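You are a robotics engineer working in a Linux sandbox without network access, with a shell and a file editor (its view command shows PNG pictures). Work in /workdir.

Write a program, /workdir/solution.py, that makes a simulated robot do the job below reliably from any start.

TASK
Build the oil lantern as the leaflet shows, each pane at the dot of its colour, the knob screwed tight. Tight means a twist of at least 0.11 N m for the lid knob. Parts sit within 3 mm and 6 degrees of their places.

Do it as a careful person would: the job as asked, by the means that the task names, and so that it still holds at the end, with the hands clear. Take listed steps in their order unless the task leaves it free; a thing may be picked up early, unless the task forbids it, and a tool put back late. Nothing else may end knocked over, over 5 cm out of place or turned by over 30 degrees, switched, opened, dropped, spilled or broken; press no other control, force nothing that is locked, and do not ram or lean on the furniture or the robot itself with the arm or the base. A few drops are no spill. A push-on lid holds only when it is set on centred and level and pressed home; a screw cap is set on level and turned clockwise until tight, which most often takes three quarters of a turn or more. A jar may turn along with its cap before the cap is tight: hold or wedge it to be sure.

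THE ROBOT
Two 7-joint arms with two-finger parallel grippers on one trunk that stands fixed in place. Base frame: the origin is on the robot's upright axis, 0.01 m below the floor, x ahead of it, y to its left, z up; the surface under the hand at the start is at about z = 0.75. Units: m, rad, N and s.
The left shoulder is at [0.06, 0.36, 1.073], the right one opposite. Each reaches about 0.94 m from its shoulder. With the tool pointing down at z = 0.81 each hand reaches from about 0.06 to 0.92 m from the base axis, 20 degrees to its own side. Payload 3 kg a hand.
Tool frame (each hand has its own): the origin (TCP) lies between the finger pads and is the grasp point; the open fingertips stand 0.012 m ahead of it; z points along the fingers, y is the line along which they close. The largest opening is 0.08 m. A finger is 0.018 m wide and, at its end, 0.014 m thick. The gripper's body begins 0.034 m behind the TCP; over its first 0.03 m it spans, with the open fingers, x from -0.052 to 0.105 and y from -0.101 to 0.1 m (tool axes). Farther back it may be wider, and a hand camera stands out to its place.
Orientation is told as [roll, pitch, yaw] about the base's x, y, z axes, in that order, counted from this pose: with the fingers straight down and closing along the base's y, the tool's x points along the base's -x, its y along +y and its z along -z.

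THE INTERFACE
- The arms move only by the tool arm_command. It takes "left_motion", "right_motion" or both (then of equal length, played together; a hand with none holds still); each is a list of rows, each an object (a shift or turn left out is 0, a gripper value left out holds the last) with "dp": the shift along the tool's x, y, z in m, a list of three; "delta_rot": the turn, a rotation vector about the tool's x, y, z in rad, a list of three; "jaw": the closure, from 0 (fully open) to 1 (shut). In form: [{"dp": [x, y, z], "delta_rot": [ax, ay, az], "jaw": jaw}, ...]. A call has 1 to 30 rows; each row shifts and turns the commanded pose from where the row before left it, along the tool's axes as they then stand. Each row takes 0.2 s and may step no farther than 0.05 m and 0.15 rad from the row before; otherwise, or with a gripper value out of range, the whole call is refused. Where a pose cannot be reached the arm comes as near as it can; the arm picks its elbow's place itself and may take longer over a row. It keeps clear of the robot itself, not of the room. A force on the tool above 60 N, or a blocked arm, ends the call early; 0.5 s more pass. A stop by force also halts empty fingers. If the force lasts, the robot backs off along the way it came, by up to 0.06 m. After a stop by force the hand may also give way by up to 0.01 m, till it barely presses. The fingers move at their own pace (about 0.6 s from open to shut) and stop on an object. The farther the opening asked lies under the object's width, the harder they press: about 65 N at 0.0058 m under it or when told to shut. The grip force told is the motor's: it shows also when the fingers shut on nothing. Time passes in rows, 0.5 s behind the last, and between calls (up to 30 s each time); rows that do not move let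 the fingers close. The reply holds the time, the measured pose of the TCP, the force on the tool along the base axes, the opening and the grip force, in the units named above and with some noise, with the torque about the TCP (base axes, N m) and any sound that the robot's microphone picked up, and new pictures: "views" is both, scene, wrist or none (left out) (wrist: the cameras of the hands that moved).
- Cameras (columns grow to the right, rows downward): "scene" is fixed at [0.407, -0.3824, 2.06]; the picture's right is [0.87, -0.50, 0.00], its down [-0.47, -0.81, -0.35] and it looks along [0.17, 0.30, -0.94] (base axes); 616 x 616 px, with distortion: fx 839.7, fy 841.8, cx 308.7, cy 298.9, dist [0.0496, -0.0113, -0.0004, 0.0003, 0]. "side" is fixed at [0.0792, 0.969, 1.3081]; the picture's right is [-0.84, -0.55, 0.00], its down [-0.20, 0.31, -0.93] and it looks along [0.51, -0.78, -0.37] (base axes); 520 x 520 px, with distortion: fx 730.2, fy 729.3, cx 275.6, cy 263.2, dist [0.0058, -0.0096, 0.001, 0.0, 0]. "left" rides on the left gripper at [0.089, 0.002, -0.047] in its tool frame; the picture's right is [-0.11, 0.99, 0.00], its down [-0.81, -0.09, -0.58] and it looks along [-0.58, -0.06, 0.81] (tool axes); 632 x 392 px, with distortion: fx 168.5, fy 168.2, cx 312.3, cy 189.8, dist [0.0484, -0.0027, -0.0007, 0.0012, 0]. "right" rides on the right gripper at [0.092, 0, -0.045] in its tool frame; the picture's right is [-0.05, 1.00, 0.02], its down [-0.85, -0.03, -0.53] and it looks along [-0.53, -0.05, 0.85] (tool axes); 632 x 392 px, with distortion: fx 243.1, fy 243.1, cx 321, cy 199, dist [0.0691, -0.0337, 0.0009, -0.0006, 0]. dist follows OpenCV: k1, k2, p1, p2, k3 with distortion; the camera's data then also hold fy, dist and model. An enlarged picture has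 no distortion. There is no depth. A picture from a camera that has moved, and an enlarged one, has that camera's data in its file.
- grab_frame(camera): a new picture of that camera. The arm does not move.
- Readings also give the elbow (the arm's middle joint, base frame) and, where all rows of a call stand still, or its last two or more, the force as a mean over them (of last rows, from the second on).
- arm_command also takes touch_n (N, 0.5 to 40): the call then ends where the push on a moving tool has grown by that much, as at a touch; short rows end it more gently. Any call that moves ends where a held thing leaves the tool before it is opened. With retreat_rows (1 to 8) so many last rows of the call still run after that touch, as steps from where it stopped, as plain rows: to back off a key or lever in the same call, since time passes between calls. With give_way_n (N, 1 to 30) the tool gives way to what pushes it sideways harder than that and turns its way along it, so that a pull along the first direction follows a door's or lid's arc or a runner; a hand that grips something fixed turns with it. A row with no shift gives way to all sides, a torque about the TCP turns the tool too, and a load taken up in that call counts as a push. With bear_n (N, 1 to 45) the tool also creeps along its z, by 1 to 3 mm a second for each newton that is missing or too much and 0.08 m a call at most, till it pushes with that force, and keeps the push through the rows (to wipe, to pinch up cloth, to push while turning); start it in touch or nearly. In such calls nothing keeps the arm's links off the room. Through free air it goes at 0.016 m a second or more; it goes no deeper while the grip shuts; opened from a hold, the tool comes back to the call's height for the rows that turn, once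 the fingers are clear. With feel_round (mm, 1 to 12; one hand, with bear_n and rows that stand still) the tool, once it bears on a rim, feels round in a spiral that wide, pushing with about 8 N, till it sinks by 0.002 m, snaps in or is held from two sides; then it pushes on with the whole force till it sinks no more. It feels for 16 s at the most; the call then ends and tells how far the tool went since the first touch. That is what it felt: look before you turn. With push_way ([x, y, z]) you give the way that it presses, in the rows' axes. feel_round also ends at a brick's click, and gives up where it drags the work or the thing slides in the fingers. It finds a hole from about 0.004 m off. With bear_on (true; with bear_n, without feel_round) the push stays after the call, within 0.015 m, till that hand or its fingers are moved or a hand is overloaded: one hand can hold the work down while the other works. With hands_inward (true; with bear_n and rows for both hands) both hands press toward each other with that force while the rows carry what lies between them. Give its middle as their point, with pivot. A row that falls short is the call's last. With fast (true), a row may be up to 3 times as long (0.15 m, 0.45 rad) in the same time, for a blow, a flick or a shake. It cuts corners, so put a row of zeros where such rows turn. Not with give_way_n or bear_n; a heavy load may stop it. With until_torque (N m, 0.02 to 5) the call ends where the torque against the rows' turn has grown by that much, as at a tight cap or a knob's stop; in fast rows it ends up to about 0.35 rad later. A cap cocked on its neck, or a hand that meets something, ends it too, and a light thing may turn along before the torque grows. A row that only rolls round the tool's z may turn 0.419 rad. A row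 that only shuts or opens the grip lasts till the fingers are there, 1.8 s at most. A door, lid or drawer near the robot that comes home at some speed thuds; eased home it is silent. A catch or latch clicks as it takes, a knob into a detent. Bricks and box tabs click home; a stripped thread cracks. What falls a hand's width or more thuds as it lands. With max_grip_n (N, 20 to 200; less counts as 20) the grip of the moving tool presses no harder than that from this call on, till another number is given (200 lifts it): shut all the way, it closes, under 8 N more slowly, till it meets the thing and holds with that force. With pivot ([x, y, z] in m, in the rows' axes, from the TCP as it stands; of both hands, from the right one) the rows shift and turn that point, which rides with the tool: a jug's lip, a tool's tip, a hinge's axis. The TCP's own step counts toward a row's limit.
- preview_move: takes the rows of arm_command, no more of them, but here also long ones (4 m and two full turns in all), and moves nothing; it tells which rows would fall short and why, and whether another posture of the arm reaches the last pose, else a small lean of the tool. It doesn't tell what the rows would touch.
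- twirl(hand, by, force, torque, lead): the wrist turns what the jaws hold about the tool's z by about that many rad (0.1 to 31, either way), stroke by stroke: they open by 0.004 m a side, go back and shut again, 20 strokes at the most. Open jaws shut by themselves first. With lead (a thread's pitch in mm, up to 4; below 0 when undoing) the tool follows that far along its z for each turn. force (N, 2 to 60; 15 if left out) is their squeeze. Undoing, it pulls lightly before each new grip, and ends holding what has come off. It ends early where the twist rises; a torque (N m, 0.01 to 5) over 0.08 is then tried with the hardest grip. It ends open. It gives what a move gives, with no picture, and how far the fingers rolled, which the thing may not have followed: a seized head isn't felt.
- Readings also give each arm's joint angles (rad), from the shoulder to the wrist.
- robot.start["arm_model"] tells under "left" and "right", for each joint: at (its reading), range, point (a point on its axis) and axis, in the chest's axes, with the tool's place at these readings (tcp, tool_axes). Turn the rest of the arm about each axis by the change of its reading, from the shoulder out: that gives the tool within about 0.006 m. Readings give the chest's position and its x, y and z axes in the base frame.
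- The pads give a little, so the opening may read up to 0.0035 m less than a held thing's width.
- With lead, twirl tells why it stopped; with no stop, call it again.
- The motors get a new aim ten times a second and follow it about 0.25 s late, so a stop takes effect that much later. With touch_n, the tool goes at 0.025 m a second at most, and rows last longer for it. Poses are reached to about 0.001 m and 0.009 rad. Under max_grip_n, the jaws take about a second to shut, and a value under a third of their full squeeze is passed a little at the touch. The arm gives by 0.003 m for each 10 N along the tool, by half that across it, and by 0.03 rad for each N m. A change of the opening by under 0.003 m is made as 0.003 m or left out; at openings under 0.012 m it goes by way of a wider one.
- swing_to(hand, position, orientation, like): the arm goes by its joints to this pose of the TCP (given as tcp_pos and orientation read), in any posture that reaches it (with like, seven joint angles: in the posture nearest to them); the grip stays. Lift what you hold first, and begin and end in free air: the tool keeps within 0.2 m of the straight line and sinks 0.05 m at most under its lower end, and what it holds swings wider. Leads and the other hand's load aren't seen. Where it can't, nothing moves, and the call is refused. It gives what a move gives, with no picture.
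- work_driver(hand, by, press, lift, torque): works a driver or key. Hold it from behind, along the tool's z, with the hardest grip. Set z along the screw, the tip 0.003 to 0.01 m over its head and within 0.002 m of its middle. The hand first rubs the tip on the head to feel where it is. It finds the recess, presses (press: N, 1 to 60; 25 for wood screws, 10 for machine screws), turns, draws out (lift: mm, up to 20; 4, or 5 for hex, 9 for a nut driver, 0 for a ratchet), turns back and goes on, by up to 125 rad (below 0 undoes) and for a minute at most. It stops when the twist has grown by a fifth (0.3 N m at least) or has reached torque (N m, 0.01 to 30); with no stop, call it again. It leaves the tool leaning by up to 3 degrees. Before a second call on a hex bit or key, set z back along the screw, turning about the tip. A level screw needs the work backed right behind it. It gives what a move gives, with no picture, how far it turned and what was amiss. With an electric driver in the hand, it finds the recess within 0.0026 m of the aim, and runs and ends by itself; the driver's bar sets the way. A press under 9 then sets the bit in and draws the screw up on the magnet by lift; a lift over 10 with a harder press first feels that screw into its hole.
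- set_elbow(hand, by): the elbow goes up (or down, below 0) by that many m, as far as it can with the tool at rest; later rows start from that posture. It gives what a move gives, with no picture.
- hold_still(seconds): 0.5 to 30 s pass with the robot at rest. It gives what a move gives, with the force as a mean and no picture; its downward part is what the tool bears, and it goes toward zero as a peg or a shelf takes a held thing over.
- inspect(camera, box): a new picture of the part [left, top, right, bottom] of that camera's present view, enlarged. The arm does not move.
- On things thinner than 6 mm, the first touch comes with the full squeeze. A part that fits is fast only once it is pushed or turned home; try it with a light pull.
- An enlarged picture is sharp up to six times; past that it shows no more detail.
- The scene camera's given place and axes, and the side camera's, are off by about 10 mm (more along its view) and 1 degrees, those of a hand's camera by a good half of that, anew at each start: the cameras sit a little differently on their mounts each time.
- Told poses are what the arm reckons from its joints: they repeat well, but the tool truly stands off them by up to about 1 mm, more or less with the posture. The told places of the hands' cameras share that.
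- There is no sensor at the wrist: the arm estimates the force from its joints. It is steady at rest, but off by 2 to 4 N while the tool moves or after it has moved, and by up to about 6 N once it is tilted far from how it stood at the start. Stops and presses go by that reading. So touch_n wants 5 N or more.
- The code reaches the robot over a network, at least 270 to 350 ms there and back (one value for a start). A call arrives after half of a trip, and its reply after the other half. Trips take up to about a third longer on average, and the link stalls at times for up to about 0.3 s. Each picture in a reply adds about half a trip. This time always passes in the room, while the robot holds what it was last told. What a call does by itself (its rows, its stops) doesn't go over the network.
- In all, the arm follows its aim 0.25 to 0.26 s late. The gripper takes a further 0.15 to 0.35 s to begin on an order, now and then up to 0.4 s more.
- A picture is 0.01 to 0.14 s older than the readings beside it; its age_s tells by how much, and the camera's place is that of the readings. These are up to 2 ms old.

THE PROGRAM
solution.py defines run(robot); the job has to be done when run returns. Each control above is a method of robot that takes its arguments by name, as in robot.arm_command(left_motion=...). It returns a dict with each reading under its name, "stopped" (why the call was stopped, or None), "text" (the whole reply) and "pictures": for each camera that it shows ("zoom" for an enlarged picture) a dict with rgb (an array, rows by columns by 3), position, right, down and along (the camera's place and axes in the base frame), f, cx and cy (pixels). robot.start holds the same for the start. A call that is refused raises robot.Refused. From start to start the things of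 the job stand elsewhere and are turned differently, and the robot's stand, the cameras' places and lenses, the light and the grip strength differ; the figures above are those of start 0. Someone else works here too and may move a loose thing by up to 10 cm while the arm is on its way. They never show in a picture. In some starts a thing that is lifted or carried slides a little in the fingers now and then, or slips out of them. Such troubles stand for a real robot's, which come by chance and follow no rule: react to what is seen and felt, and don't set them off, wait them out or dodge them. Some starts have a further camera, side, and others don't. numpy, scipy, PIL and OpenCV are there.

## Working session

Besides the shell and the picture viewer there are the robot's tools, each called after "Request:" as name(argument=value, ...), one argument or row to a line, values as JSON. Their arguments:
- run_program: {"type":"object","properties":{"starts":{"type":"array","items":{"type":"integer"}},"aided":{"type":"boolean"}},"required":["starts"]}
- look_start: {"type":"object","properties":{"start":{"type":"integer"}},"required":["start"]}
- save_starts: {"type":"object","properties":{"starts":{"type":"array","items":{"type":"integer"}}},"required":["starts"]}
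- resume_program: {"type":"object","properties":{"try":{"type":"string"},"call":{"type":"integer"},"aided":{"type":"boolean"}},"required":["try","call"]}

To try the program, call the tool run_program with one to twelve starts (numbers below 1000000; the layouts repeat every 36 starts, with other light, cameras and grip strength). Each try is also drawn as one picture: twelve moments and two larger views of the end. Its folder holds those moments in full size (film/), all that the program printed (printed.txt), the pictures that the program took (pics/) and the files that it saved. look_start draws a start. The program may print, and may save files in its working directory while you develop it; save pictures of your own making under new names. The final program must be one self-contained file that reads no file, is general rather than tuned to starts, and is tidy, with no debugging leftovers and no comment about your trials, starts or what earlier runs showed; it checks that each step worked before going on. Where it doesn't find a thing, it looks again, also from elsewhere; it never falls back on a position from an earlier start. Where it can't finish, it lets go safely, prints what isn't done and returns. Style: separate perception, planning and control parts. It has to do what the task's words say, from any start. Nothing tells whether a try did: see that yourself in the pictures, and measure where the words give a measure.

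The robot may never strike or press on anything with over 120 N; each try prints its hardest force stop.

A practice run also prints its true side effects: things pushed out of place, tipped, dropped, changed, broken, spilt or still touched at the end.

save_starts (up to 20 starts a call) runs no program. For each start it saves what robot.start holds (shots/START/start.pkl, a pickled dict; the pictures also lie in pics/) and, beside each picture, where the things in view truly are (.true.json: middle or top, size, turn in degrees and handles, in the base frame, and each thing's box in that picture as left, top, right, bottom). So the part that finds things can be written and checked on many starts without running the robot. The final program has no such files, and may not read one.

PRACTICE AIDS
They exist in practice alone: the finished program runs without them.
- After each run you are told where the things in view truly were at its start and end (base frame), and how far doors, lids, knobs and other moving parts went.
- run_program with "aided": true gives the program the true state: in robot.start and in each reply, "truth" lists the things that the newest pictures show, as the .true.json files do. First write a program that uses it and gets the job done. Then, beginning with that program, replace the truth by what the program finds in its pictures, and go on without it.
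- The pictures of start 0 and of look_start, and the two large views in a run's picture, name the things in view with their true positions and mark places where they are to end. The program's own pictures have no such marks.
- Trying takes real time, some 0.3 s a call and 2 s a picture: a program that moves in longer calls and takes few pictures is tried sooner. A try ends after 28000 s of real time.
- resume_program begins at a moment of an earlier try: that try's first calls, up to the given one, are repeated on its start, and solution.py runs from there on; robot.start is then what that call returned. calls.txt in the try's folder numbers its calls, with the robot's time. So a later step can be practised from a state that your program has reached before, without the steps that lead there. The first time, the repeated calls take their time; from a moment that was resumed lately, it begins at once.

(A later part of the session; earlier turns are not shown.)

View /workdir/view/a.png

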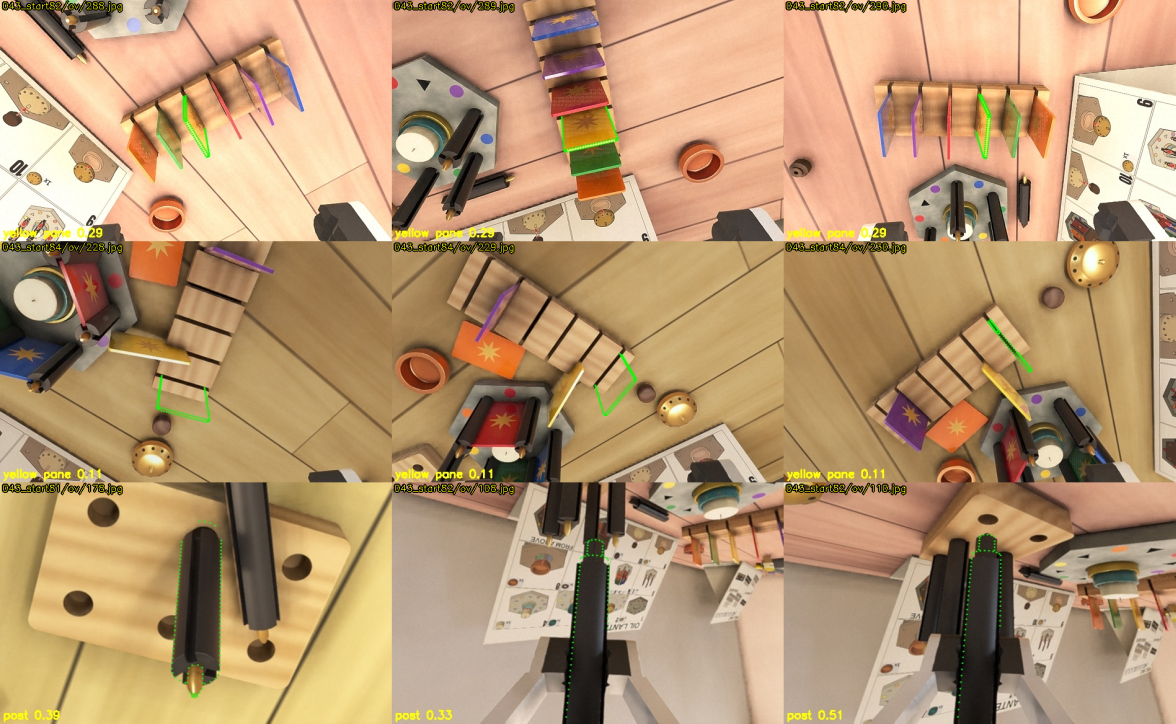

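```bash
cd /workdir && wc -l src/*.py && cat src/00_head.py src/10_geometry.py src/12_shape.py src/14_kit.py
```

```text
    43 src/00_head.py
   178 src/10_geometry.py
   159 src/12_shape.py
   135 src/14_kit.py
    68 src/20_view.py
   171 src/22_fit.py
   227 src/24_camera.py
    97 src/26_world.py
   372 src/30_plan.py
   176 src/40_arm.py
   290 src/50_scout.py
   286 src/60_job.py
  2202 total
"""Builds the oil lantern with two arms.

Geometry    poses, and models of the kit's parts
Perception  finds parts by fitting the models' edges to pictures
Planning    arm kinematics, clearance, choice of grips and ways
Control     moves an arm, grips, feels and presses
Job         the leaflet's steps, each checked before the next
"""
import itertools
from collections import namedtuple
from contextlib import contextmanager, suppress
from functools import lru_cache

import cv2
import numpy as np
from scipy import ndimage
from scipy.optimize import least_squares, linear_sum_assignment
from scipy.spatial.transform import Rotation

MM = 0.001
DEG = np.pi / 180
SIXTH = np.pi / 3
EX, EY, UP = np.eye(3)
DOWN = np.diag([-1.0, 1.0, -1.0])
HANDS = {"left": 1, "right": -1}


class Trouble(Exception):
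    """Something did not work out; the text tells what."""


class NoWay(Trouble):
    """No hand gets at a part, or at its place."""


class Lost(Trouble):
    """A part is not where it was believed to be."""

    def __init__(self, part):
        super().__init__(f"the {part.name} is not where it was")
        self.part = part


# ---------------------------------------------------------------------------
# Geometry
# ---------------------------------------------------------------------------

def rot(vector):
    return Rotation.from_rotvec(vector).as_matrix()


def rotvec(matrix):
    return Rotation.from_matrix(matrix).as_rotvec()


def norm(vectors):
    return np.linalg.norm(vectors, axis=-1)


def unit(vectors):
    return vectors / np.maximum(norm(vectors), 1e-12)[..., None]


def heading(angle):
    """Level unit vectors at these angles."""
    return np.stack([np.cos(angle), np.sin(angle), np.zeros_like(angle)], axis=-1)


def bearing(vector):
    return np.arctan2(vector[..., 1], vector[..., 0])


def wrap(angle, period=2 * np.pi):
    return (angle + period / 2) % period - period / 2


def level(vector):
    return vector * (1, 1, 0)


class Pose:
    """A frame: its origin p, and its axes as the columns of R."""

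    def __init__(self, p=(0, 0, 0), R=None):
        self.p = np.array(p, float)
        self.R = np.eye(3) if R is None else np.array(R, float)

    @classmethod
    def upright(cls, p, yaw=0.0):
        return cls(p, rot(UP * yaw))

    def __matmul__(self, other):
        return Pose(self(other.p), self.R @ other.R)

    def __call__(self, points):
        return np.asarray(points) @ self.R.T + self.p

    def local(self, points):
        return (np.asarray(points) - self.p) @ self.R

    def inverse(self):
        return Pose(-self.p @ self.R, self.R.T)

    def shifted(self, by):
        return Pose(self.p + by, self.R)

    def turned(self, vector, about=None):
        about = self.p if about is None else about
        turn = rot(vector)
        return Pose(about + turn @ (self.p - about), turn @ self.R)

    def toward(self, other, share):
        turn = rotvec(self.R.T @ other.R)
        return Pose(self.p + share * (other.p - self.p), self.R @ rot(share * turn))

    def angle_to(self, other):
        return norm(rotvec(self.R.T @ other.R))

    @property
    def yaw(self):
        return bearing(self.R[:, 0])

    @property
    def lean(self):
        return np.arccos(np.clip(self.R[2, 2], -1, 1))


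def ring(count, radius, start=0.0):
    """Points spaced evenly round a circle, as x and y."""
    return radius * heading(start + np.arange(count) * 2 * np.pi / count)[:, :2]


def line_edge(a, b, step):
    """Points along a straight edge, each with the edge's direction."""
    a, b = np.array(a, float), np.array(b, float)
    count = max(1, int(norm(b - a) / step))
    shares = (np.arange(count) + 1.0) / (count + 1)
    return np.hstack([a + shares[:, None] * (b - a), np.tile(unit(b - a), (count, 1))])


def circle_edge(centre, radius, step):
    count = max(8, int(2 * np.pi * radius / step))
    angles = np.arange(count) * 2 * np.pi / count
    return np.hstack([centre + radius * heading(angles), heading(angles + np.pi / 2)])


def loop_edge(corners, step):
    return np.vstack([line_edge(a, b, step) for a, b in zip(corners, np.roll(corners, -1, 0))])


def at_height(outline, z):
    return np.column_stack([outline, np.full(len(outline), z)])


def within(outline, points):
    """Which of the plane points lie inside the polygon."""
    x, y = points[..., 0], points[..., 1]
    inside = np.zeros(x.shape, bool)
    for (x0, y0), (x1, y1) in zip(outline, np.roll(outline, -1, 0)):
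        if y0 != y1:
            inside ^= ((y0 > y) != (y1 > y)) & (x < x0 + (y - y0) * (x1 - x0) / (y1 - y0))
    return inside


class Lathe:
    """A round solid; its profile of (radius, height) runs from the axis back to the axis.

    The corners listed in smooth show only where they form the outline.
    """

    def __init__(self, profile, step, smooth=(), at=(0, 0, 0)):
        self.profile, self.step, self.at = np.array(profile, float), step, np.array(at)
        self.rims = {i: circle_edge(UP * z, r, step) for i, (r, z) in enumerate(profile) if r > 0}
        self.smooth = smooth
        self.points = np.vstack(list(self.rims.values()))[:, :3] + at

    def holds(self, points):
        points = points - self.at
        return within(self.profile, np.stack([norm(points[..., :2]) + 1e-6, points[..., 2]], -1))

    def edges(self, eye):
        eye, edges, slopes = eye - self.at, [], np.diff(self.profile, axis=0)
        for i, rim in self.rims.items():
            if i in self.smooth:
                sight = eye - rim[:, :3]
                outward = (sight * unit(level(rim[:, :3]))).sum(1)
                before, after = (dz * outward - dr * sight[:, 2] for dr, dz in slopes[i - 1:i + 1])
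                rim = rim[before * after < 0]
            edges.append(rim)
        for (r, z), (dr, dz) in zip(self.profile, slopes):
            cosine = (r + dr * (eye[2] - z) / max(dz, 1e-6)) / max(norm(eye[:2]), 1e-6)
            if dz > self.step and abs(cosine) < 1:
                for way in heading(bearing(eye) + np.array([-1, 1]) * np.arccos(cosine)):
                    foot = way * r + UP * z
                    edges.append(line_edge(foot, foot + way * dr + UP * dz, self.step))
        return np.vstack(edges) + np.r_[self.at, 0, 0, 0]


class Prism:
    """A polygon in the first two axes of order, drawn out from low to high along the third."""

    def __init__(self, outline, low, high, step, side_step=None, order=(0, 1, 2)):
        self.outline, self.low, self.high = np.array(outline, float), low, high
        self.order = list(order)
        foot, top = at_height(self.outline, low), at_height(self.outline, high)
        lines = [loop_edge(foot, step), loop_edge(top, step)]
        lines += [line_edge(a, b, side_step or step) for a, b in zip(foot, top)]
        back = np.argsort(order)
        self.lines = np.vstack(lines)[:, np.r_[back, back + 3]]
        self.points = np.vstack([self.lines[:, :3], foot[:, back], top[:, back]])

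    def holds(self, points):
        points = points[..., self.order]
        inside = (points[..., 2] > self.low) & (points[..., 2] < self.high)
        inside[inside] = within(self.outline, points[inside])
        return inside

    def edges(self, eye):
        return self.lines


class Shape:
    """A model in mm, with its origin on its axis.

    marks are edges drawn on it; turns tells how often it looks the same in a turn (0: always);
    sure is the share of its edges that a picture has to show for it to count as seen.
    """

    def __init__(self, solids, marks=(), turns=0, sure=0.45):
        self.solids, self.marks, self.turns, self.sure = solids, list(marks), turns, sure
        rims = np.vstack([solid.points for solid in solids])
        self.low, self.high = rims.min(0), rims.max(0)
        self.radius = norm(rims[:, :2]).max()
        self.round = all(isinstance(solid, Lathe) for solid in solids)
        x, y, z = [np.arange(b - 0.1, a, -step) for a, b, step in zip(self.low, self.high, (7, 7, 2))]
        grid = np.stack(np.meshgrid(x, y, z), -1).reshape(-1, len(z), 3)
        solid = self.holds(grid)
        tops = grid[np.arange(len(grid)), solid.argmax(1)][solid.any(1)]
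        self.cloud = np.unique(np.vstack([rims, tops]).round(1), axis=0)

    def holds(self, points):
        return np.any([solid.holds(points) for solid in self.solids], axis=0)

    def edges(self, eye):
        return np.vstack([solid.edges(eye) for solid in self.solids] + self.marks)

    def hides(self, points, eye):
        ways = unit(eye - points) + 1e-9
        bounds = (np.array([self.low, self.high])[:, None] - points) / ways
        near, far = np.maximum(bounds.min(0).max(1), 0.6), bounds.max(0).min(1)
        hidden = (far > near) & (near < norm(eye - points))
        if hidden.any():
            steps = near[hidden, None] + (far - near)[hidden, None] * np.linspace(0, 1, 20) ** 2
            along = points[hidden, None] + ways[hidden, None] * steps[..., None]
            hidden[hidden] = self.holds(along).any(1)
        return hidden


class Part:
    """A thing in the room, loose or in a seat; scale is the length of one unit of its shape.

    astray tells that it is lost, or has fallen over and not been stood up since.
    """

    astray = False

    def __init__(self, name, shape, pose=None, scale=MM, seat=None):
        self.name, self.shape, self.pose, self.scale, self.seat = name, shape, pose, scale, seat

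    def at(self, pose):
        return Part(self.name, self.shape, pose, self.scale, self.seat)

    @property
    def root(self):
        """The lowest of the things that carry this one."""
        return self.seat.holder.root if self.seat else self

    @property
    def lies(self):
        return self.pose.lean > 8 * DEG

    @property
    def turns(self):
        """How often the part looks the same in a turn about the upright."""
        return 1 if self.lies else self.shape.turns

    @property
    def radius(self):
        return norm(level(self.cloud - self.middle)).max()

    @property
    def extent(self):
        """How far the part reaches from its middle."""
        return np.hypot(self.shape.radius, (self.shape.high - self.shape.low)[2] / 2) * self.scale

    def point(self, local):
        return self.pose(np.asarray(local) * self.scale)

    def frame(self, local, yaw=0.0):
        return self.pose @ Pose.upright(np.asarray(local) * self.scale, yaw)

    @property
    def cloud(self):
        return self.point(self.shape.cloud)

    @property
    def middle(self):
        return self.point((self.shape.low + self.shape.high) / 2)

    @property
    def floor(self):
        return self.cloud[:, 2].min()

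    def resting(self, place, turn):
        """The part, turned so, with its middle over the place and its lowest point at its height."""
        part = self.at(Pose(R=turn))
        return self.at(Pose(place - level(part.middle) - UP * part.floor, turn))

    def holds(self, points):
        return self.shape.holds(self.pose.local(points) / self.scale)

    def clashes(self, others):
        """Whether much of the part lies inside other things."""
        core = (self.cloud + self.middle) / 2
        return any(other.holds(core).mean() > 0.15
                   for other in others if norm(other.middle - self.middle) < other.extent + self.extent)

    def leanings(self):
        """The part as it is, and leaning as its seat allows."""
        play = self.seat.play if self.seat else 0
        return [self.at(self.pose @ Pose(R=rot(EX * share * play)))
                for share in ((0, 1, -1, 0.5, -0.5) if play else (0,))]

    def hides(self, points, eye):
        local = self.pose.local
        return self.shape.hides(local(points) / self.scale, local(eye) / self.scale)

    def edges(self, eye, others=()):
        """The points and directions of the edges that can be seen from the eye."""
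        edges = self.shape.edges(self.pose.local(eye) / self.scale)
        points, tangents = self.point(edges[:, :3]), edges[:, 3:] @ self.pose.R.T
        sight = unit(self.middle - eye)
        for part in (self, *others):
            if norm(np.cross(part.middle - eye, sight)) < part.extent + self.extent:
                seen = ~part.hides(points, eye)
                points, tangents = points[seen], tangents[seen]
        return points, tangents


def symmetries(turns, fineness=1):
    count = turns or 24 * fineness
    return [Pose(R=rot(UP * 2 * np.pi * k / count)) for k in range(count)]


class Seat:
    """A place for a part in a holder, which it enters from above by depth; lengths in mm.

    turns tells in how many ways round the part fits in (0: any), play how far it may lean in it.
    """

    def __init__(self, holder, place, depth, yaw=0.0, turns=0, play=0.0):
        self.holder, self.place, self.depth = holder, place, depth
        self.yaw, self.turns, self.play = yaw, turns, play

    @classmethod
    def on_table(cls, part):
        return cls(Part("table", None, part.pose), 0 * UP, 0, turns=2 if part.shape is PANE else 0)

    @property
    def pose(self):
        return self.holder.frame(self.place, self.yaw)

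    def nearest(self, pose):
        """Of the poses in which a part sits squarely in the seat, the one nearest to this."""
        return min((self.pose @ turn for turn in symmetries(self.turns, fineness=6)), key=pose.angle_to)

    def holds(self, pose):
        """Whether a part in this pose sits right."""
        return (norm(pose.p - self.pose.p) < 2.6 * MM + 0.06 * self.play
                and pose.angle_to(self.nearest(pose)) < 5 * DEG + self.play)
def oblong(half_x, half_y):
    return np.array([(1, 1), (-1, 1), (-1, -1), (1, -1)]) * (half_x, half_y)


def moved_edge(edge, pose):
    return np.hstack([pose(edge[:, :3]), edge[:, 3:] @ pose.R.T])


def post_outline():
    lobe = np.vstack([[(8.95, -1.9), (3.8, -1.9), (3.8, 1.9), (8.95, 1.9)], ring(12, 9.15, 45 * DEG)[:2]])
    return np.vstack([lobe @ rot(UP * 2 * SIXTH * k)[:2, :2].T for k in range(3)])


# The kit in mm. Its true size differs from this by a common factor, which is measured.
BASE_TOP, RECESS_FLOOR, POST_HEIGHT, TENON, PANE_HEIGHT = 16.4, 12.0, 80.0, 12.5, 77.0
SOCKETS = at_height(ring(6, 57.85), BASE_TOP)
DOTS = at_height(ring(6, 63.05, SIXTH / 2), BASE_TOP)
RACKED_POSTS = np.array([(x, y, 19.7) for x in (-46.85, 0, 46.85) for y in (-24.35, 24.35)])
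RACKED_PANES = np.array([(0, 33.45 * (k - 2.5), 4.6) for k in range(6)])
HUES = {"red": 0, "orange": 27, "yellow": 54, "green": 125, "blue": 225, "purple": 280}

BASE = Shape(
    [Prism(ring(6, 83.8), 0, BASE_TOP, 6)],
    [circle_edge(UP * BASE_TOP, 27.0, 4)] + [circle_edge(dot, 6.83, 3) for dot in DOTS]
    + [loop_edge(socket + at_height(ring(3, -7.8, bearing(socket)), 0), 3) for socket in SOCKETS],
    turns=6)
DISH = Shape([Lathe([(0, 0), (25.4, 0), (26.03, 0.65), (26.03, 14.9), (23.17, 14.9), (22.64, 3.7),
                     (0, 3.7)], 2.5, smooth=(1, 2))])
CUP = Shape([Lathe([(0, 0), (21, 0), (22.03, 1), (22.03, 22.5), (19, 22.5), (18.4, 3.8), (0, 3.8)],
                   2.5, smooth=(1, 2))])
CANDLE = Shape([Lathe([(0, 0), (16.9, 0), (17.96, 1.1), (17.96, 30.3), (17.34, 31.8), (15.8, 32.4),
                       (0, 32.4)], 2, smooth=(1, 2, 3, 4, 5))])
POST = Shape(
    [Prism(post_outline(), 0, POST_HEIGHT, 1.2, 7), Prism(ring(3, -6.7), -TENON, 0, 1.2),
     Lathe([(0, 80), (2.78, 80), (2.78, 88.5), (1, 92.4), (0, 92.4)], 1.2, smooth=(2,))],
    turns=3, sure=0.33)
PANE = Shape(
    [Prism([(-22.85, 0), (22.85, 0), (24.65, 1.8), (24.65, 75.2), (22.85, 77), (-22.85, 77),
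            (-24.65, 75.2), (-24.65, 1.8)], -1.4, 1.4, 2.5, 0.7, order=(0, 2, 1))],
    turns=2)
CROWN = Shape(
    [Prism(ring(6, 70.9), 0, 10, 5)],
    [circle_edge(UP * 10, 24.6, 3)]
    + [circle_edge(level(socket) + UP * 10, 3.5, 2) for socket in SOCKETS],
    turns=6)
BOWL = Shape([Lathe([(0, 0), (23.3, 0), (23.3, 10.5), (27.06, 10.5), (27.06, 21.7), (21.7, 21.7),
                     (21.7, 3.4), (0, 3.4)], 3)])
LID = Shape(
    [Lathe([(0, 0), (20.7, 0), (20.7, 5.8), (26.07, 5.8), (26.07, 14.9), (19.6, 20.6), (10, 24.2),
            (1.8, 25.2), (1.8, 31.8), (0, 31.8)], 2, smooth=(5, 6))],
    [moved_edge(circle_edge(0, 1.93, 2),
                Pose(R=rot(UP * k * SIXTH / 2)) @ Pose((23.14, 0, 18), rot(EY * 41.5 * DEG)))
     for k in range(12)],
    turns=12)
KNOB = Shape([Lathe([(0, 0), (7.3, 0), (7.3, 3.5), (11.55, 5.6), (11.55, 15.5), (9, 17.3), (0, 18.3)],
                    1.2, smooth=(3, 4, 5))])
POST_RACK = Shape(
    [Prism(oblong(67.9, 44.4), 0, 19.8, 7)], [circle_edge(place, 6.9, 3) for place in RACKED_POSTS],
    turns=2, sure=0.3)
PANE_RACK = Shape(
    [Prism(oblong(31.5, 100.5), 0, 23.4, 6)],
    [line_edge((-31.5, y + side, 23.4), (31.5, y + side, 23.4), 8)
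     for y in RACKED_PANES[:, 1] for side in (-2.3, 2.3)],
    turns=2, sure=0.3)
CARD = Pose(R=rot(-EY * 61 * DEG))
LEAFLET = Shape(
    [Prism([(0, 0), (225, 0), CARD(EX * 305)[::2]], -208, 208, 10, order=(0, 2, 1))], turns=1)
FINGER = Shape([Prism([(-0.5, 13), (15, 13), (15, -8), (27, -22), (27, -40), (-0.5, -40)],
                      -10, 10, 10, order=(1, 2, 0))])

# Models for parts that are astray: a post of unknown roll, a pane with its star, the candle with its wick.
ROD = Shape([Lathe([(0, -TENON), (5, -TENON), (5, 0), (9, 0), (9, 80), (2.78, 80), (2.78, 88.5), (1, 92.4),
                    (0, 92.4)], 2.5, smooth=(2, 3, 4, 6))], sure=0.33)
STAR = ring(16, 1) * np.tile((16.2, 6.35), 8)[:, None] + (0, PANE_HEIGHT / 2)
ASTRAY = {
    POST: ROD,
    PANE: Shape(PANE.solids, [loop_edge(at_height(STAR, y)[:, [0, 2, 1]], 4) for y in (-1.4, 1.4)], turns=2),
    CANDLE: Shape(CANDLE.solids + [Lathe([(0, 32.4), (0.7, 32.4), (0.7, 39), (0, 39)], 0.7, smooth=(1, 2))]),
}

# What a rack holds: the shape, where and how it sits, and its outline as seen from afar.
Stock = namedtuple("Stock", "shape places depth turns play outlines")
STOCKS = {
    POST_RACK: Stock(POST, RACKED_POSTS, TENON, 0, 0, [
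        Lathe([(0, 0), (9.2, 0), (9.2, POST_HEIGHT), (0, POST_HEIGHT)], 4, (2,), place)
        for place in RACKED_POSTS]),
    PANE_RACK: Stock(PANE, RACKED_PANES, 19, 2, 5 * DEG, [
        Prism(oblong(24.65, 1.4) + place[:2], 23.4, place[2] + PANE_HEIGHT, 4, 6)
        for place in RACKED_PANES]),
}

# The plain ways in which a loose part rests, and others in which it may lean on something.
TIPPED = [rot(EX * lean * DEG) for lean in range(0, 181, 15)]
UPRIGHT, FLAT, OVERTURNED = TIPPED[::6]
STANCES = {
    **{shape: ([UPRIGHT, FLAT, OVERTURNED], TIPPED) for shape in (DISH, CUP, CANDLE, BOWL, LID, KNOB)},
    **{shape: ([UPRIGHT], []) for shape in (BASE, POST_RACK, PANE_RACK)},
    CROWN: ([UPRIGHT], [rot(EX * lean * DEG) for lean in (8, 16, 24, 32, 40)]),
    POST: ([FLAT], TIPPED[:6]),
    PANE: ([FLAT], TIPPED[:6] + [turn @ rot(EY * np.pi / 2) for turn in TIPPED[:6]]),
}

# Ways to grip a part: the width between the pads, the height of the fingertips, the play of the open
# jaws and the shift from the axis (mm); the hand's yaws (degrees); the force; a cost;
# and whether the fingers are on the very edges that go into a seat.
Pinch = namedtuple("Pinch", "width tips play aside yaws force cost edgewise",
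                   defaults=(14, (0, 0), (0,), 40, 0, False))
BOTH_WAYS = (0, 180)
OFF_CENTRE = dict(aside=(16, 0), yaws=BOTH_WAYS, cost=6, edgewise=True)
KNOB_PINCH = Pinch(22.8, 3, force=60)
PINCHES = {
    DISH: [Pinch(52.1, 6.4), Pinch(51, 3, **OFF_CENTRE)],
    CUP: [Pinch(43.9, 14), Pinch(43, 9, **OFF_CENTRE)],
    CANDLE: [Pinch(35.7, 22)],
    POST: [Pinch(18.4, tips, play=10, yaws=BOTH_WAYS, force=60, cost=cost)
           for tips, cost in ((55, 0), (65, 1.5))],
    PANE: [Pinch(2.8, 58), Pinch(2.8, 66, cost=1.5),
           Pinch(49.3, 64, yaws=(90,), cost=2, edgewise=True)],
    CROWN: [Pinch(37.6, 1.5, play=13, aside=(0, 43), yaws=BOTH_WAYS, force=60)],
    BOWL: [Pinch(54.1, 13), Pinch(53, 9, **OFF_CENTRE)],
    LID: [Pinch(52.1, 7.6), Pinch(51, 3, **OFF_CENTRE)],
    KNOB: [KNOB_PINCH],
}

# The same for parts that have fallen over; here the heights are those of the pads' middle.
ALL_ROUND = tuple(range(0, 360, 30))
FALLEN_PINCHES = {
    **{shape: [PINCHES[shape][0]._replace(tips=height, yaws=ALL_ROUND)]
       for shape, height in ((DISH, 11), (CUP, 15), (CANDLE, 20), (BOWL, 16), (LID, 11), (KNOB, 12))},
    POST: [Pinch(18.2, height, play=10, yaws=ALL_ROUND, force=60) for height in (62, 46, 30, 14)],
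    PANE: [Pinch(49.3, height, play=10, yaws=(90, 270), edgewise=True) for height in (66, 52, 38, 24, 11)]
    + [Pinch(2.8, height, play=10, aside=(x, 0), yaws=BOTH_WAYS)
       for x, height in ((0, 67), (15, 67), (-15, 67), (15, 50), (-15, 50))],
    CROWN: [PINCHES[CROWN][0]._replace(tips=9, aside=(0, y), yaws=ALL_ROUND[::2]) for y in (43, -43)],
}
```

```bash
cd /workdir && cat src/20_view.py src/22_fit.py src/24_camera.py
```

```text
# ---------------------------------------------------------------------------
# Perception
# ---------------------------------------------------------------------------

def camera_pose(picture):
    axes = np.column_stack([picture["right"], picture["down"], picture["along"]])
    return Pose(picture["position"], rot(rotvec(axes)))


class View:
    """A picture, with the best known pose of its camera, its white and the fingers in it."""

    def __init__(self, picture, pose, white=(1, 1, 1), fingers=()):
        self.picture, self.pose, self.white, self.fingers = picture, pose, white, fingers
        self.rgb = np.asarray(picture["rgb"])
        self.size = np.array(self.rgb.shape[1::-1])
        self.focal = np.array([picture["f"], picture.get("fy", picture["f"])])
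        self.middle = np.array([picture["cx"], picture["cy"]])
        self.dist = np.array(picture.get("dist", np.zeros(5)), float)
        self.kept = {}

    def project(self, points):
        local = self.pose.local(points)
        flat = local[..., :2] / np.maximum(local[..., 2:], 1e-3)
        if self.dist.any():
            k1, k2, p1, p2, k3 = self.dist
            x, y = flat[..., 0], flat[..., 1]
            r2 = np.minimum(x * x + y * y, 2.5)
            gain = 1 + r2 * (k1 + r2 * (k2 + r2 * k3))
            flat = np.stack([x * gain + 2 * p1 * x * y + p2 * (r2 + 2 * x * x),
                             y * gain + p1 * (r2 + 2 * y * y) + 2 * p2 * x * y], -1)
        return flat * self.focal + self.middle

    def rays(self, pixels):
        flat = (np.array(pixels, float).reshape(-1, 1, 2) - self.middle) / self.focal
        flat = cv2.undistortPoints(flat, np.eye(3), self.dist)[:, 0]
        return unit(at_height(flat, 1.0) @ self.pose.R.T)

    def on_level(self, pixels, z):
        rays = self.rays(pixels)
        return self.pose.p + rays * (z - self.pose.p[2]) / rays[:, 2:]

    def shows(self, points, margin=3):
        pixels = self.project(points)
        return np.all((pixels > margin) & (pixels < self.size - 1 - margin), axis=-1)

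    def pixel_size(self, point):
        """How much of the world one pixel spans at this point."""
        return max(self.pose.local(point)[2], 0.03) / self.focal[0]

    def sample(self, image, points):
        pixels = self.project(points).astype(np.float32)
        grid = pixels.reshape(-1, pixels.shape[-2], 2)
        values = cv2.remap(image, grid, None, cv2.INTER_LINEAR, borderMode=cv2.BORDER_REPLICATE)
        return values.reshape(pixels.shape[:-1] + image.shape[2:])

    def colours(self, points):
        return self.sample(self.rgb, points) / self.white

    def tones(self, blur):
        """The picture's logarithm, smoothed: edges count alike in light and shade."""
        key = ("tones", round(max(blur, 0.7), 1))
        if key not in self.kept:
            tones = np.log(self.rgb.astype(np.float32) + 40)
            self.kept[key] = cv2.GaussianBlur(tones, (0, 0), key[1])


def seen_edges(view, part, others=()):
    points, tangents = part.edges(view.pose.p, (*view.fingers, *others))
    shown = view.shows(points, 5)
    return points[shown], tangents[shown]


def edge_offsets(view, points, tangents, reach):
    """The way across each model edge, and how far that way the picture has one (else nan)."""
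    across = unit(np.cross(tangents, points - view.pose.p))
    pixel = view.pixel_size(points.mean(0))
    reach = max(reach, 3 * pixel)
    step = max(pixel / 2, reach / 40)
    spots = np.arange(-reach, reach + step / 2, step)
    lines = points[:, None] + across[:, None] * spots[:, None]
    tones = view.tones(1.6 * step / pixel)
    profiles = np.mean([view.sample(tones, lines + tangents[:, None] * step * k)
                        for k in (-4, -2, 0, 2, 4)], axis=0)
    slopes = norm(profiles[:, 2:] - profiles[:, :-2])
    before, here, after = slopes[:, :-2], slopes[:, 1:-1], slopes[:, 2:]
    peaks = (here >= before) & (here > after) & (here > 0.025)
    merit = peaks * np.sqrt(here) * np.exp(-(spots[2:-2] / reach) ** 2)
    best = np.arange(len(points)), merit.argmax(1)
    bend = np.minimum(before[best] - 2 * here[best] + after[best], -1e-9)
    offsets = spots[2:-2][best[1]] + step * (before[best] - after[best]) / (2 * bend)
    return across, np.where(peaks.any(1), offsets, np.nan)


def freedom(shift, turn=(0, 0, 0), axes=np.eye(3)):
    """How far a pose may be off: mm along, and degrees about, each of the axes."""
    return np.kron(np.eye(2), axes) * np.r_[np.multiply(shift, MM), np.multiply(turn, DEG)]


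def fit(views, part, free, others=(), pivot=None, reach=2 * MM):
    """The pose near the part's in which its edges best meet those of the pictures."""
    pivot = part.middle if pivot is None else pivot
    state, pose = np.zeros(6), part.pose
    for span in np.geomspace(reach, 0.5 * MM, 5):
        slopes, offsets, floors = [np.zeros((0, 6))], [[]], [[]]
        for view in views:
            points, tangents = seen_edges(view, part.at(pose), others)
            if len(points):
                across, offset = edge_offsets(view, points, tangents, span)
                found = np.isfinite(offset)
                levers = np.cross(points - pivot - (free @ state)[:3], across)
                slopes.append(np.hstack([across, levers])[found] @ free)
                offsets.append(offset[found])
                floors.append(np.full(found.sum(), 0.15 * MM + view.pixel_size(pivot) / 2))
        slopes, offsets, floors = map(np.concatenate, (slopes, offsets, floors))
        change = np.zeros(6)
        for spread in np.geomspace(span / 2, span / 6, 6):
            misses = (offsets - slopes @ change) / np.maximum(spread, floors)
            weighted = slopes.T / (4 * floors * (1 + misses ** 2)) ** 2
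            change = np.linalg.solve(weighted @ slopes + np.eye(6), weighted @ offsets - state)
        state += change
        twist = free @ state
        pose = part.pose.turned(twist[3:], pivot).shifted(twist[:3])
    return pose


def grain(tones, softness):
    """Per pixel, the way in which the picture's edges run, as a vector of the doubled angle."""
    gx, gy = (cv2.Sobel(tones, cv2.CV_32F, *way, scale=1 / 8) for way in ((1, 0), (0, 1)))
    xx, yy, xy = (cv2.transform(g, np.ones((1, 3))) for g in (gx * gx, gy * gy, gx * gy))
    return np.dstack([yy - xx, -2 * xy]) / (xx + yy + softness ** 2)[..., None]


def doubled(ways):
    return heading(2 * bearing(ways))[..., :2]


def support(view, part, others=(), way=None):
    """The share of the part's edges that the picture shows, in their places and directions.

    With a way, the edges count as far as they tell of a shift along it.
    """
    points, tangents = seen_edges(view, part, others)
    if len(points) < 12:
        return 0.0
    slack = 0.3 * MM + 0.6 * view.pixel_size(part.middle)
    across, offsets = edge_offsets(view, points, tangents, 1.5 * slack)
    offsets = np.nan_to_num(offsets, nan=5 * slack)
    points = points + across * offsets[:, None]
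    if "grain" not in view.kept:
        view.kept["grain"] = grain(view.tones(1.2), 0.006)
    ways = doubled(view.project(points + tangents * MM) - view.project(points))
    agreement = (view.sample(view.kept["grain"], points) * ways).sum(1)
    shown = np.maximum(agreement, 0) ** 2 * np.exp(-(offsets / slack) ** 4)
    if way is not None:
        return np.average(shown, weights=abs(across @ way) + 1e-3)
    return shown.sum() / max(len(points), 0.2 * len(part.edges(view.pose.p)[0]))


def likeness(view, part, poses, half, cell, others):
    """For each pose, a map of how well the picture shows the part when it is shifted by so many cells."""
    eye, middle = view.pose.p, part.middle
    spacing = 2 * (eye[2] - middle[2]) / half.max()
    scores, figures = np.zeros((len(poses), *(2 * half[::-1] + 1))), []
    for pose in poses:
        # Each edge is carried along its line of sight onto the nearest of a few level planes.
        points, tangents = part.at(pose).edges(eye, others)
        if not len(points) or unit(eye - points)[:, 2].min() < 0.3:
            return scores
        planes = np.round((points[:, 2] - middle[2]) / spacing)
        drop = (middle[2] + planes * spacing - eye[2])[:, None]
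        here, ahead = (eye + (p - eye) * drop / (p - eye)[:, 2:]
                       for p in (points, points + tangents * MM))
        weights = np.minimum(norm(ahead - here) / MM, 1)
        figures.append((planes, np.round((here - middle)[:, :2] / cell).astype(int),
                        doubled(ahead - here) * (weights / weights.sum())[:, None]))
    rim = max(np.abs(cells).max() for _, cells, _ in figures)
    x, y = np.meshgrid(*[np.arange(-2 * n, 2 * n + 1) * cell / 2 for n in half + rim])
    tones, maps = view.tones(0.25 * cell / view.pixel_size(middle)), {}
    for plane in np.unique(np.concatenate([planes for planes, _, _ in figures])):
        grid = middle + np.dstack([x, y, np.full(x.shape, plane * spacing)])
        ways = grain(view.sample(tones, grid), 0.025) * view.shows(grid)[..., None]
        ways = cv2.GaussianBlur(ways, (0, 0), 1.0)[::2, ::2]
        maps[plane] = ways - cv2.blur(ways, (15, 15))
    for k, (planes, cells, ways) in enumerate(figures):
        for plane in np.unique(planes):
            kernel, chosen = np.zeros((2 * rim + 1, 2 * rim + 1, 2), np.float32), planes == plane
            np.add.at(kernel, (cells[chosen, 1] + rim, cells[chosen, 0] + rim), ways[chosen])
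            scores[k] += cv2.matchTemplate(maps[plane], kernel, cv2.TM_CCORR)
    return scores


def spot(views, part, yaws, half, cell, count=1, others=()):
    """The likeliest poses, as (score, pose), of a part shifted level by up to half and turned."""
    half, found = np.ceil(np.ones(2) * half / cell).astype(int), []
    poses = [part.pose.turned(UP * yaw, part.middle) for yaw in yaws]
    maps = np.mean([likeness(view, part, poses, half, cell, others) for view in views], axis=0)
    for pose, scores in zip(poses, maps):
        for _ in range(count):
            _, score, _, place = cv2.minMaxLoc(scores)
            found.append((score, pose.shifted(np.r_[(place - half) * cell, 0])))
            cv2.circle(scores, place, 6, -1, -1)
    return distinct(found, 6 * cell)[:count]


def best(finds):
    return max(finds, key=lambda find: find[0])


def distinct(finds, apart):
    """Finds as (score, pose, ...), best first, without those that lie near a better one."""
    kept = []
    for find in sorted(finds, key=lambda find: -find[0]):
        if all(norm(level(find[1].p - other[1].p)) > apart for other in kept):
            kept.append(find)
    return kept


def yaws_of(part, cell):
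    """Turns that cover all of a part's looks, about two cells apart at its rim."""
    if not part.turns:
        return [0.0]
    period = 2 * np.pi / part.turns
    count = int(period * part.radius / cell / 2) + 1
    return wrap(np.arange(count) * period / count, period)


def chroma(colours):
    """Hue and saturation as a vector."""
    red, green, blue = np.moveaxis(colours, -1, 0)
    opposed = np.stack([red - (green + blue) / 2, (green - blue) * np.sin(SIXTH)], -1)
    return opposed / (colours.max(-1, keepdims=True) + 10)


def name_colours(colours):
    """Gives each of six colours one of the six names."""
    misses = wrap(bearing(chroma(colours))[:, None] - np.array(list(HUES.values())) * DEG)
    return [list(HUES)[k] for k in linear_sum_assignment(misses ** 2)[1]]

class Camera:
    """One of the robot's cameras; fix tells how it truly sits against its told pose."""

    def __init__(self, robot, name, arm=None):
        self.robot, self.name, self.arm = robot, name, arm
        self.first = robot.start["pictures"][name]
        self.mount, self.shots = self.carrier.inverse() @ camera_pose(self.first), 1
        self.fix, self.white = Pose(), np.ones(3)

    @property
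    def carrier(self):
        return self.arm.pose if self.arm else Pose()

    @property
    def outlook(self):
        """The present view, for its geometry alone."""
        return View(self.first, self.carrier @ self.mount @ self.fix)

    def view(self, picture):
        told, fingers = camera_pose(picture), []
        if self.arm:
            self.shots += 1
            self.mount = self.mount.toward(self.carrier.inverse() @ told, 1 / self.shots)
            self.arm.pose = told @ self.mount.inverse()
            pad = Pose(EY * self.arm.width / 2)
            fingers = [Part("finger", FINGER, self.arm.pose @ Pose(R=rot(UP * turn)) @ pad)
                       for turn in (0, np.pi)]
        return View(picture, told @ self.fix, self.white, fingers)

    def frame(self):
        return self.view(self.robot.grab_frame(camera=self.name)["pictures"][self.name])

    def zoom(self, part, margin):
        """An enlarged picture of the part and what lies within the margin round it."""
        outlook = self.outlook
        pixels, rim = outlook.project(part.cloud), margin / outlook.pixel_size(part.middle)
        low = np.clip(pixels.min(0) - rim, 0, outlook.size - 30)
        high = np.clip(pixels.max(0) + rim, low + 30, outlook.size)
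        lack = np.maximum(outlook.size / 6 - (high - low), 0) / 2
        box = np.r_[np.maximum(low - lack, 0), np.minimum(high + lack, outlook.size)]
        reply = self.robot.inspect(camera=self.name, box=box.astype(int).tolist())
        return self.view(reply["pictures"]["zoom"])


class Gauge:
    """Works out the base's size and pose, and how the cameras sit, from sights of the base."""

    BASE_SPREAD = np.array([50 * MM, 50 * MM, 8 * MM, 5 * DEG, 0.06 * MM])
    CAMERA_SPREAD = np.repeat([8 * MM, DEG, 0.6 * MM], 3)

    def __init__(self, base):
        self.guess, self.sights, self.cameras = base.at(base.pose), [], []

    def add(self, camera, view, seen):
        """Takes in the base as it appears in one more view; gives the best estimate so far."""
        self.sights.append((camera, camera_pose(view.picture), view.pose.local(seen.point(DOTS))))
        if camera not in self.cameras:
            self.cameras.append(camera)
        grey = np.median(view.colours(seen.point(at_height(ring(24, 40), BASE_TOP))), axis=0)
        camera.white = view.white * grey / grey.mean()
        state = np.zeros(5 + 9 * len(self.cameras))
        state = least_squares(self.misses, state, method="lm").x
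        base, fixes = self.unpack(least_squares(self.misses, state, loss="soft_l1", f_scale=2).x)
        for camera, (_, fix) in fixes.items():
            camera.fix = fix
        return base

    def unpack(self, state):
        """The base, and for each camera the shift of what carries it and its fix."""
        change = state[:5] * self.BASE_SPREAD
        base = self.guess.at(self.guess.pose.turned(UP * change[3]).shifted(change[:3]))
        base.scale += change[4]
        changes = state[5:].reshape(-1, 9) * self.CAMERA_SPREAD
        return base, {camera: (Pose(change[6:]), Pose(change[:3], rot(change[3:6])))
                      for camera, change in zip(self.cameras, changes)}

    def misses(self, state):
        base, fixes = self.unpack(state)
        misses = [state]
        for camera, told, dots in self.sights:
            shift, fix = fixes[camera]
            expected = unit((shift @ told @ fix).local(base.point(DOTS))) * norm(dots)[:, None]
            misses.append((expected - dots).ravel() / (0.15 * MM))
        return np.concatenate(misses)


def find_leaflet(view, table):
    """The leaflet's pose, by the bare paper between its columns of drawings and by its edges."""
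    up, along = np.meshgrid((38, 135, 220), np.linspace(-198, 198, 9))
    spots = CARD(np.dstack([up, along, 0 * up]).reshape(-1, 3)) * MM
    paper = np.repeat(np.arange(9) % 2 == 0, 3)
    x, y = np.meshgrid(np.arange(0.6, 1.15, 0.01), np.arange(-0.5, 0.5, 0.01))
    feet = np.dstack([x, y, np.full(x.shape, table)]).reshape(-1, 1, 3)
    pale = view.tones(5 * MM / view.pixel_size(feet.mean((0, 1)))).min(2)
    finds = []
    for yaw in np.arange(-45, 46, 3) * DEG:
        points = feet + spots @ rot(UP * yaw).T
        values, shown = view.sample(pale, points), view.shows(points)
        steps = (values[:, 3:] - values[:, :-3]) * np.where(paper[3:], 1, -1)
        scores = (np.tanh(steps / 0.3) * shown[:, 3:] * shown[:, :-3]).mean(1)
        finds.append((scores.max(), Pose.upright(feet[scores.argmax(), 0], yaw)))
    leaflet = Part("leaflet", LEAFLET, best(finds)[1])
    return spot([view], leaflet, np.arange(-5, 6) * DEG, 18 * MM, 3 * MM)[0][1]


def find_clutter(view, table, known):
    """Places on the table at which the picture shows something other than the known parts."""
    x, y = np.meshgrid(np.arange(0.25, 1.05, 2.5 * MM), np.arange(-0.75, 0.75, 2.5 * MM))
    grid = np.dstack([x, y, np.full(x.shape, table)])
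    near, far = (np.log(cv2.medianBlur(view.sample(view.rgb, grid), size) + 20.0) for size in (5, 41))
    light = (near - far).mean(2)
    odd = (norm(near - far - light[..., None]) > 0.08) | (light > 0.2) | (light < -0.6)
    bare = np.ones(view.rgb.shape[:2], np.uint8)
    for part in known:
        swollen = part.cloud + 15 * MM * unit(part.cloud - part.middle)
        cv2.fillConvexPoly(bare, cv2.convexHull(view.project(swollen).astype(np.int32)), 0)
    for finger in view.fingers:
        bare[int(view.project(finger.cloud)[:, 1].min()):] = 0
    steep = unit(view.pose.p - grid)[..., 2] > 0.68
    odd = cv2.morphologyEx(view.sample(bare, grid) * (odd & steep & view.shows(grid)),
                           cv2.MORPH_OPEN, np.ones((3, 3)))
    return grid[::3, ::3][odd[::3, ::3] > 0]


def recognise(view, part, others, half=0.0, turn=0.0):
    """The best fit, as (support, pose), of a part that may be shifted by half and turned by turn."""
    cell = max(view.pixel_size(part.middle), part.radius / 35, half / 25)
    yaws = [yaw for yaw in yaws_of(part, cell) if abs(yaw) <= turn]
    lean = 1.0 if part.seat else 0.1
    free, finds = freedom((2, 2, 0.7), (lean, lean, 4 if part.turns else 0)), []
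    for start in part.leanings():
        places = spot([view], start, yaws, half, cell, 2, (*view.fingers, *others)) if half else []
        for _, pose in [(0, start.pose)] + places:
            pose = fit([view], part.at(pose), free, others, reach=max(1.2 * cell, 1.5 * MM))
            finds.append((support(view, part.at(pose), others), pose))
        if best(finds)[0] > 0.75:
            break
    return best(finds)


def colour_match(views, part, others):
    """How well the views agree that a post is dark or that a pane has its hue, from 0.4 to 1."""
    def agrees(view):
        colour = tint(view, part, others)
        hues = {name: chroma(colour) @ heading(hue * DEG)[:2] for name, hue in HUES.items()}
        return colour.max() < 110 if kind == "post" else hues[kind] == max(*hues.values(), 0.25)

    kind = part.name.removesuffix(" pane")
    return min(0.4 + np.mean([agrees(view) for view in views]), 1) if kind in ("post", *HUES) else 1


def recognise_from_sides(views, part, others):
    """The best fit to several views, as (support, pose), of a part that may lean or lie raised."""
    free = freedom((4, 4, 5), (8, 8, 5)) * (0.3 if part.seat else 1)
    for reach in (3 * MM, 1.5 * MM) if part.seat else (5 * MM, 2 * MM):
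        part = part.at(fit(views, part, free, others, reach=reach))
    nudged = (fit([view], part, freedom((1, 1, 1)), others, reach=1.5 * MM) for view in views)
    scores = sorted(support(view, part.at(pose), others) for view, pose in zip(views, nudged))
    score = np.mean(scores[-2:] if part.seat else scores) * colour_match(views, part, others)
    # Upside down a round part shows little but its outline, which fits an upright one too.
    return score - 0.17 * (part.shape.round and part.pose.lean > 150 * DEG), part.pose


def search(views, starts, others, half):
    """Fits, as (support, pose), at the likeliest places for a loose part near any of the starts."""
    finds = []
    for start in starts:
        cell = np.clip(start.extent / 20, 1.2 * MM, 2.5 * MM)
        finds += spot(views, start, yaws_of(start, 1.3 * cell), half, cell, 6)
    places = (starts[0].at(pose) for _, pose in sorted(finds, key=lambda find: -find[0]))
    places = (place for place in places
              if not place.clashes(others) and colour_match(views, place, others) > 0.5)
    return [recognise_from_sides(views, place, others) for place in itertools.islice(places, 12)]


def flattened(part):
    """The part's axes, once it has sunk onto the face or side that is nearest to the table."""
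    up = part.pose.R[2]
    face = part.pose.R @ max([UP, -UP, *([EY, -EY] if part.shape is PANE else [unit(level(up))])], key=up.dot)
    return rot(unit(np.cross(face, UP)) * np.arccos(min(face[2], 1))) @ part.pose.R


def settled(part, table):
    """The part's pose, made exact where it shows the part resting flat, or on the table."""
    flat = Pose(R=flattened(part))
    turn = flat.R if part.pose.angle_to(flat) < 4 * DEG else part.pose.R
    floor = table if part.floor < table + 4 * MM else part.floor
    return part.resting(level(part.middle) + UP * floor, turn).pose


def recognise_held(view, part, tool, others):
    """The best fit, as (support, pose), of a part that may have slid or swung between the pads."""
    def judged(pose):
        return np.mean([support(view, part.at(pose), others, way) for way in (None, ahead)]), pose

    def fitted(start, free, handicap):
        score, pose = judged(fit([view], part.at(start), free, others, tool.p))
        return score - handicap, pose

    _, across, ahead = tool.R.T
    firm = freedom((0.7, 0.5, 0.7), (0.7, 0.7, 1.5), tool.R)
    loose = freedom((3, 0.5, 3), (0.7, 4, 1.5), tool.R)
    finds = [fitted(part.pose, firm, 0), fitted(part.pose, loose, 0.05)]
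    overlap = 12 * MM - tool.local(part.cloud)[:, 2].min()
    slid = [finds[0][1].shifted(ahead * slide) for slide in np.arange(-3 * MM, overlap, MM)]
    slid.sort(key=lambda pose: -support(view, part.at(pose), others, ahead))
    finds += [fitted(pose, firm, 0.04) for pose in slid[:3]]
    if best(finds)[0] < 0.45:
        for slide, swing in itertools.product(np.arange(0, overlap, 4 * MM), range(-12, 13, 3)):
            start = part.pose.shifted(ahead * slide).turned(across * swing * DEG, tool.p)
            finds.append(fitted(start, loose, 0.15))
    return best(finds)


def tint(view, part, others=()):
    """The colour of what can be seen of a part."""
    points = part.middle + (part.cloud - part.middle) * np.array([0.4, 0.7, 0.9])[:, None, None]
    points = points.reshape(-1, 3)
    for other in (*view.fingers, *others):
        seen = ~other.hides(points, view.pose.p)
        points = points[seen] if seen.any() else points
    return np.median(view.colours(points), axis=0)


def dot_colours(view, base):
    return np.median(view.colours(base.point(DOTS[:, None] + at_height(ring(8, 3.5), 0))), axis=1)
```

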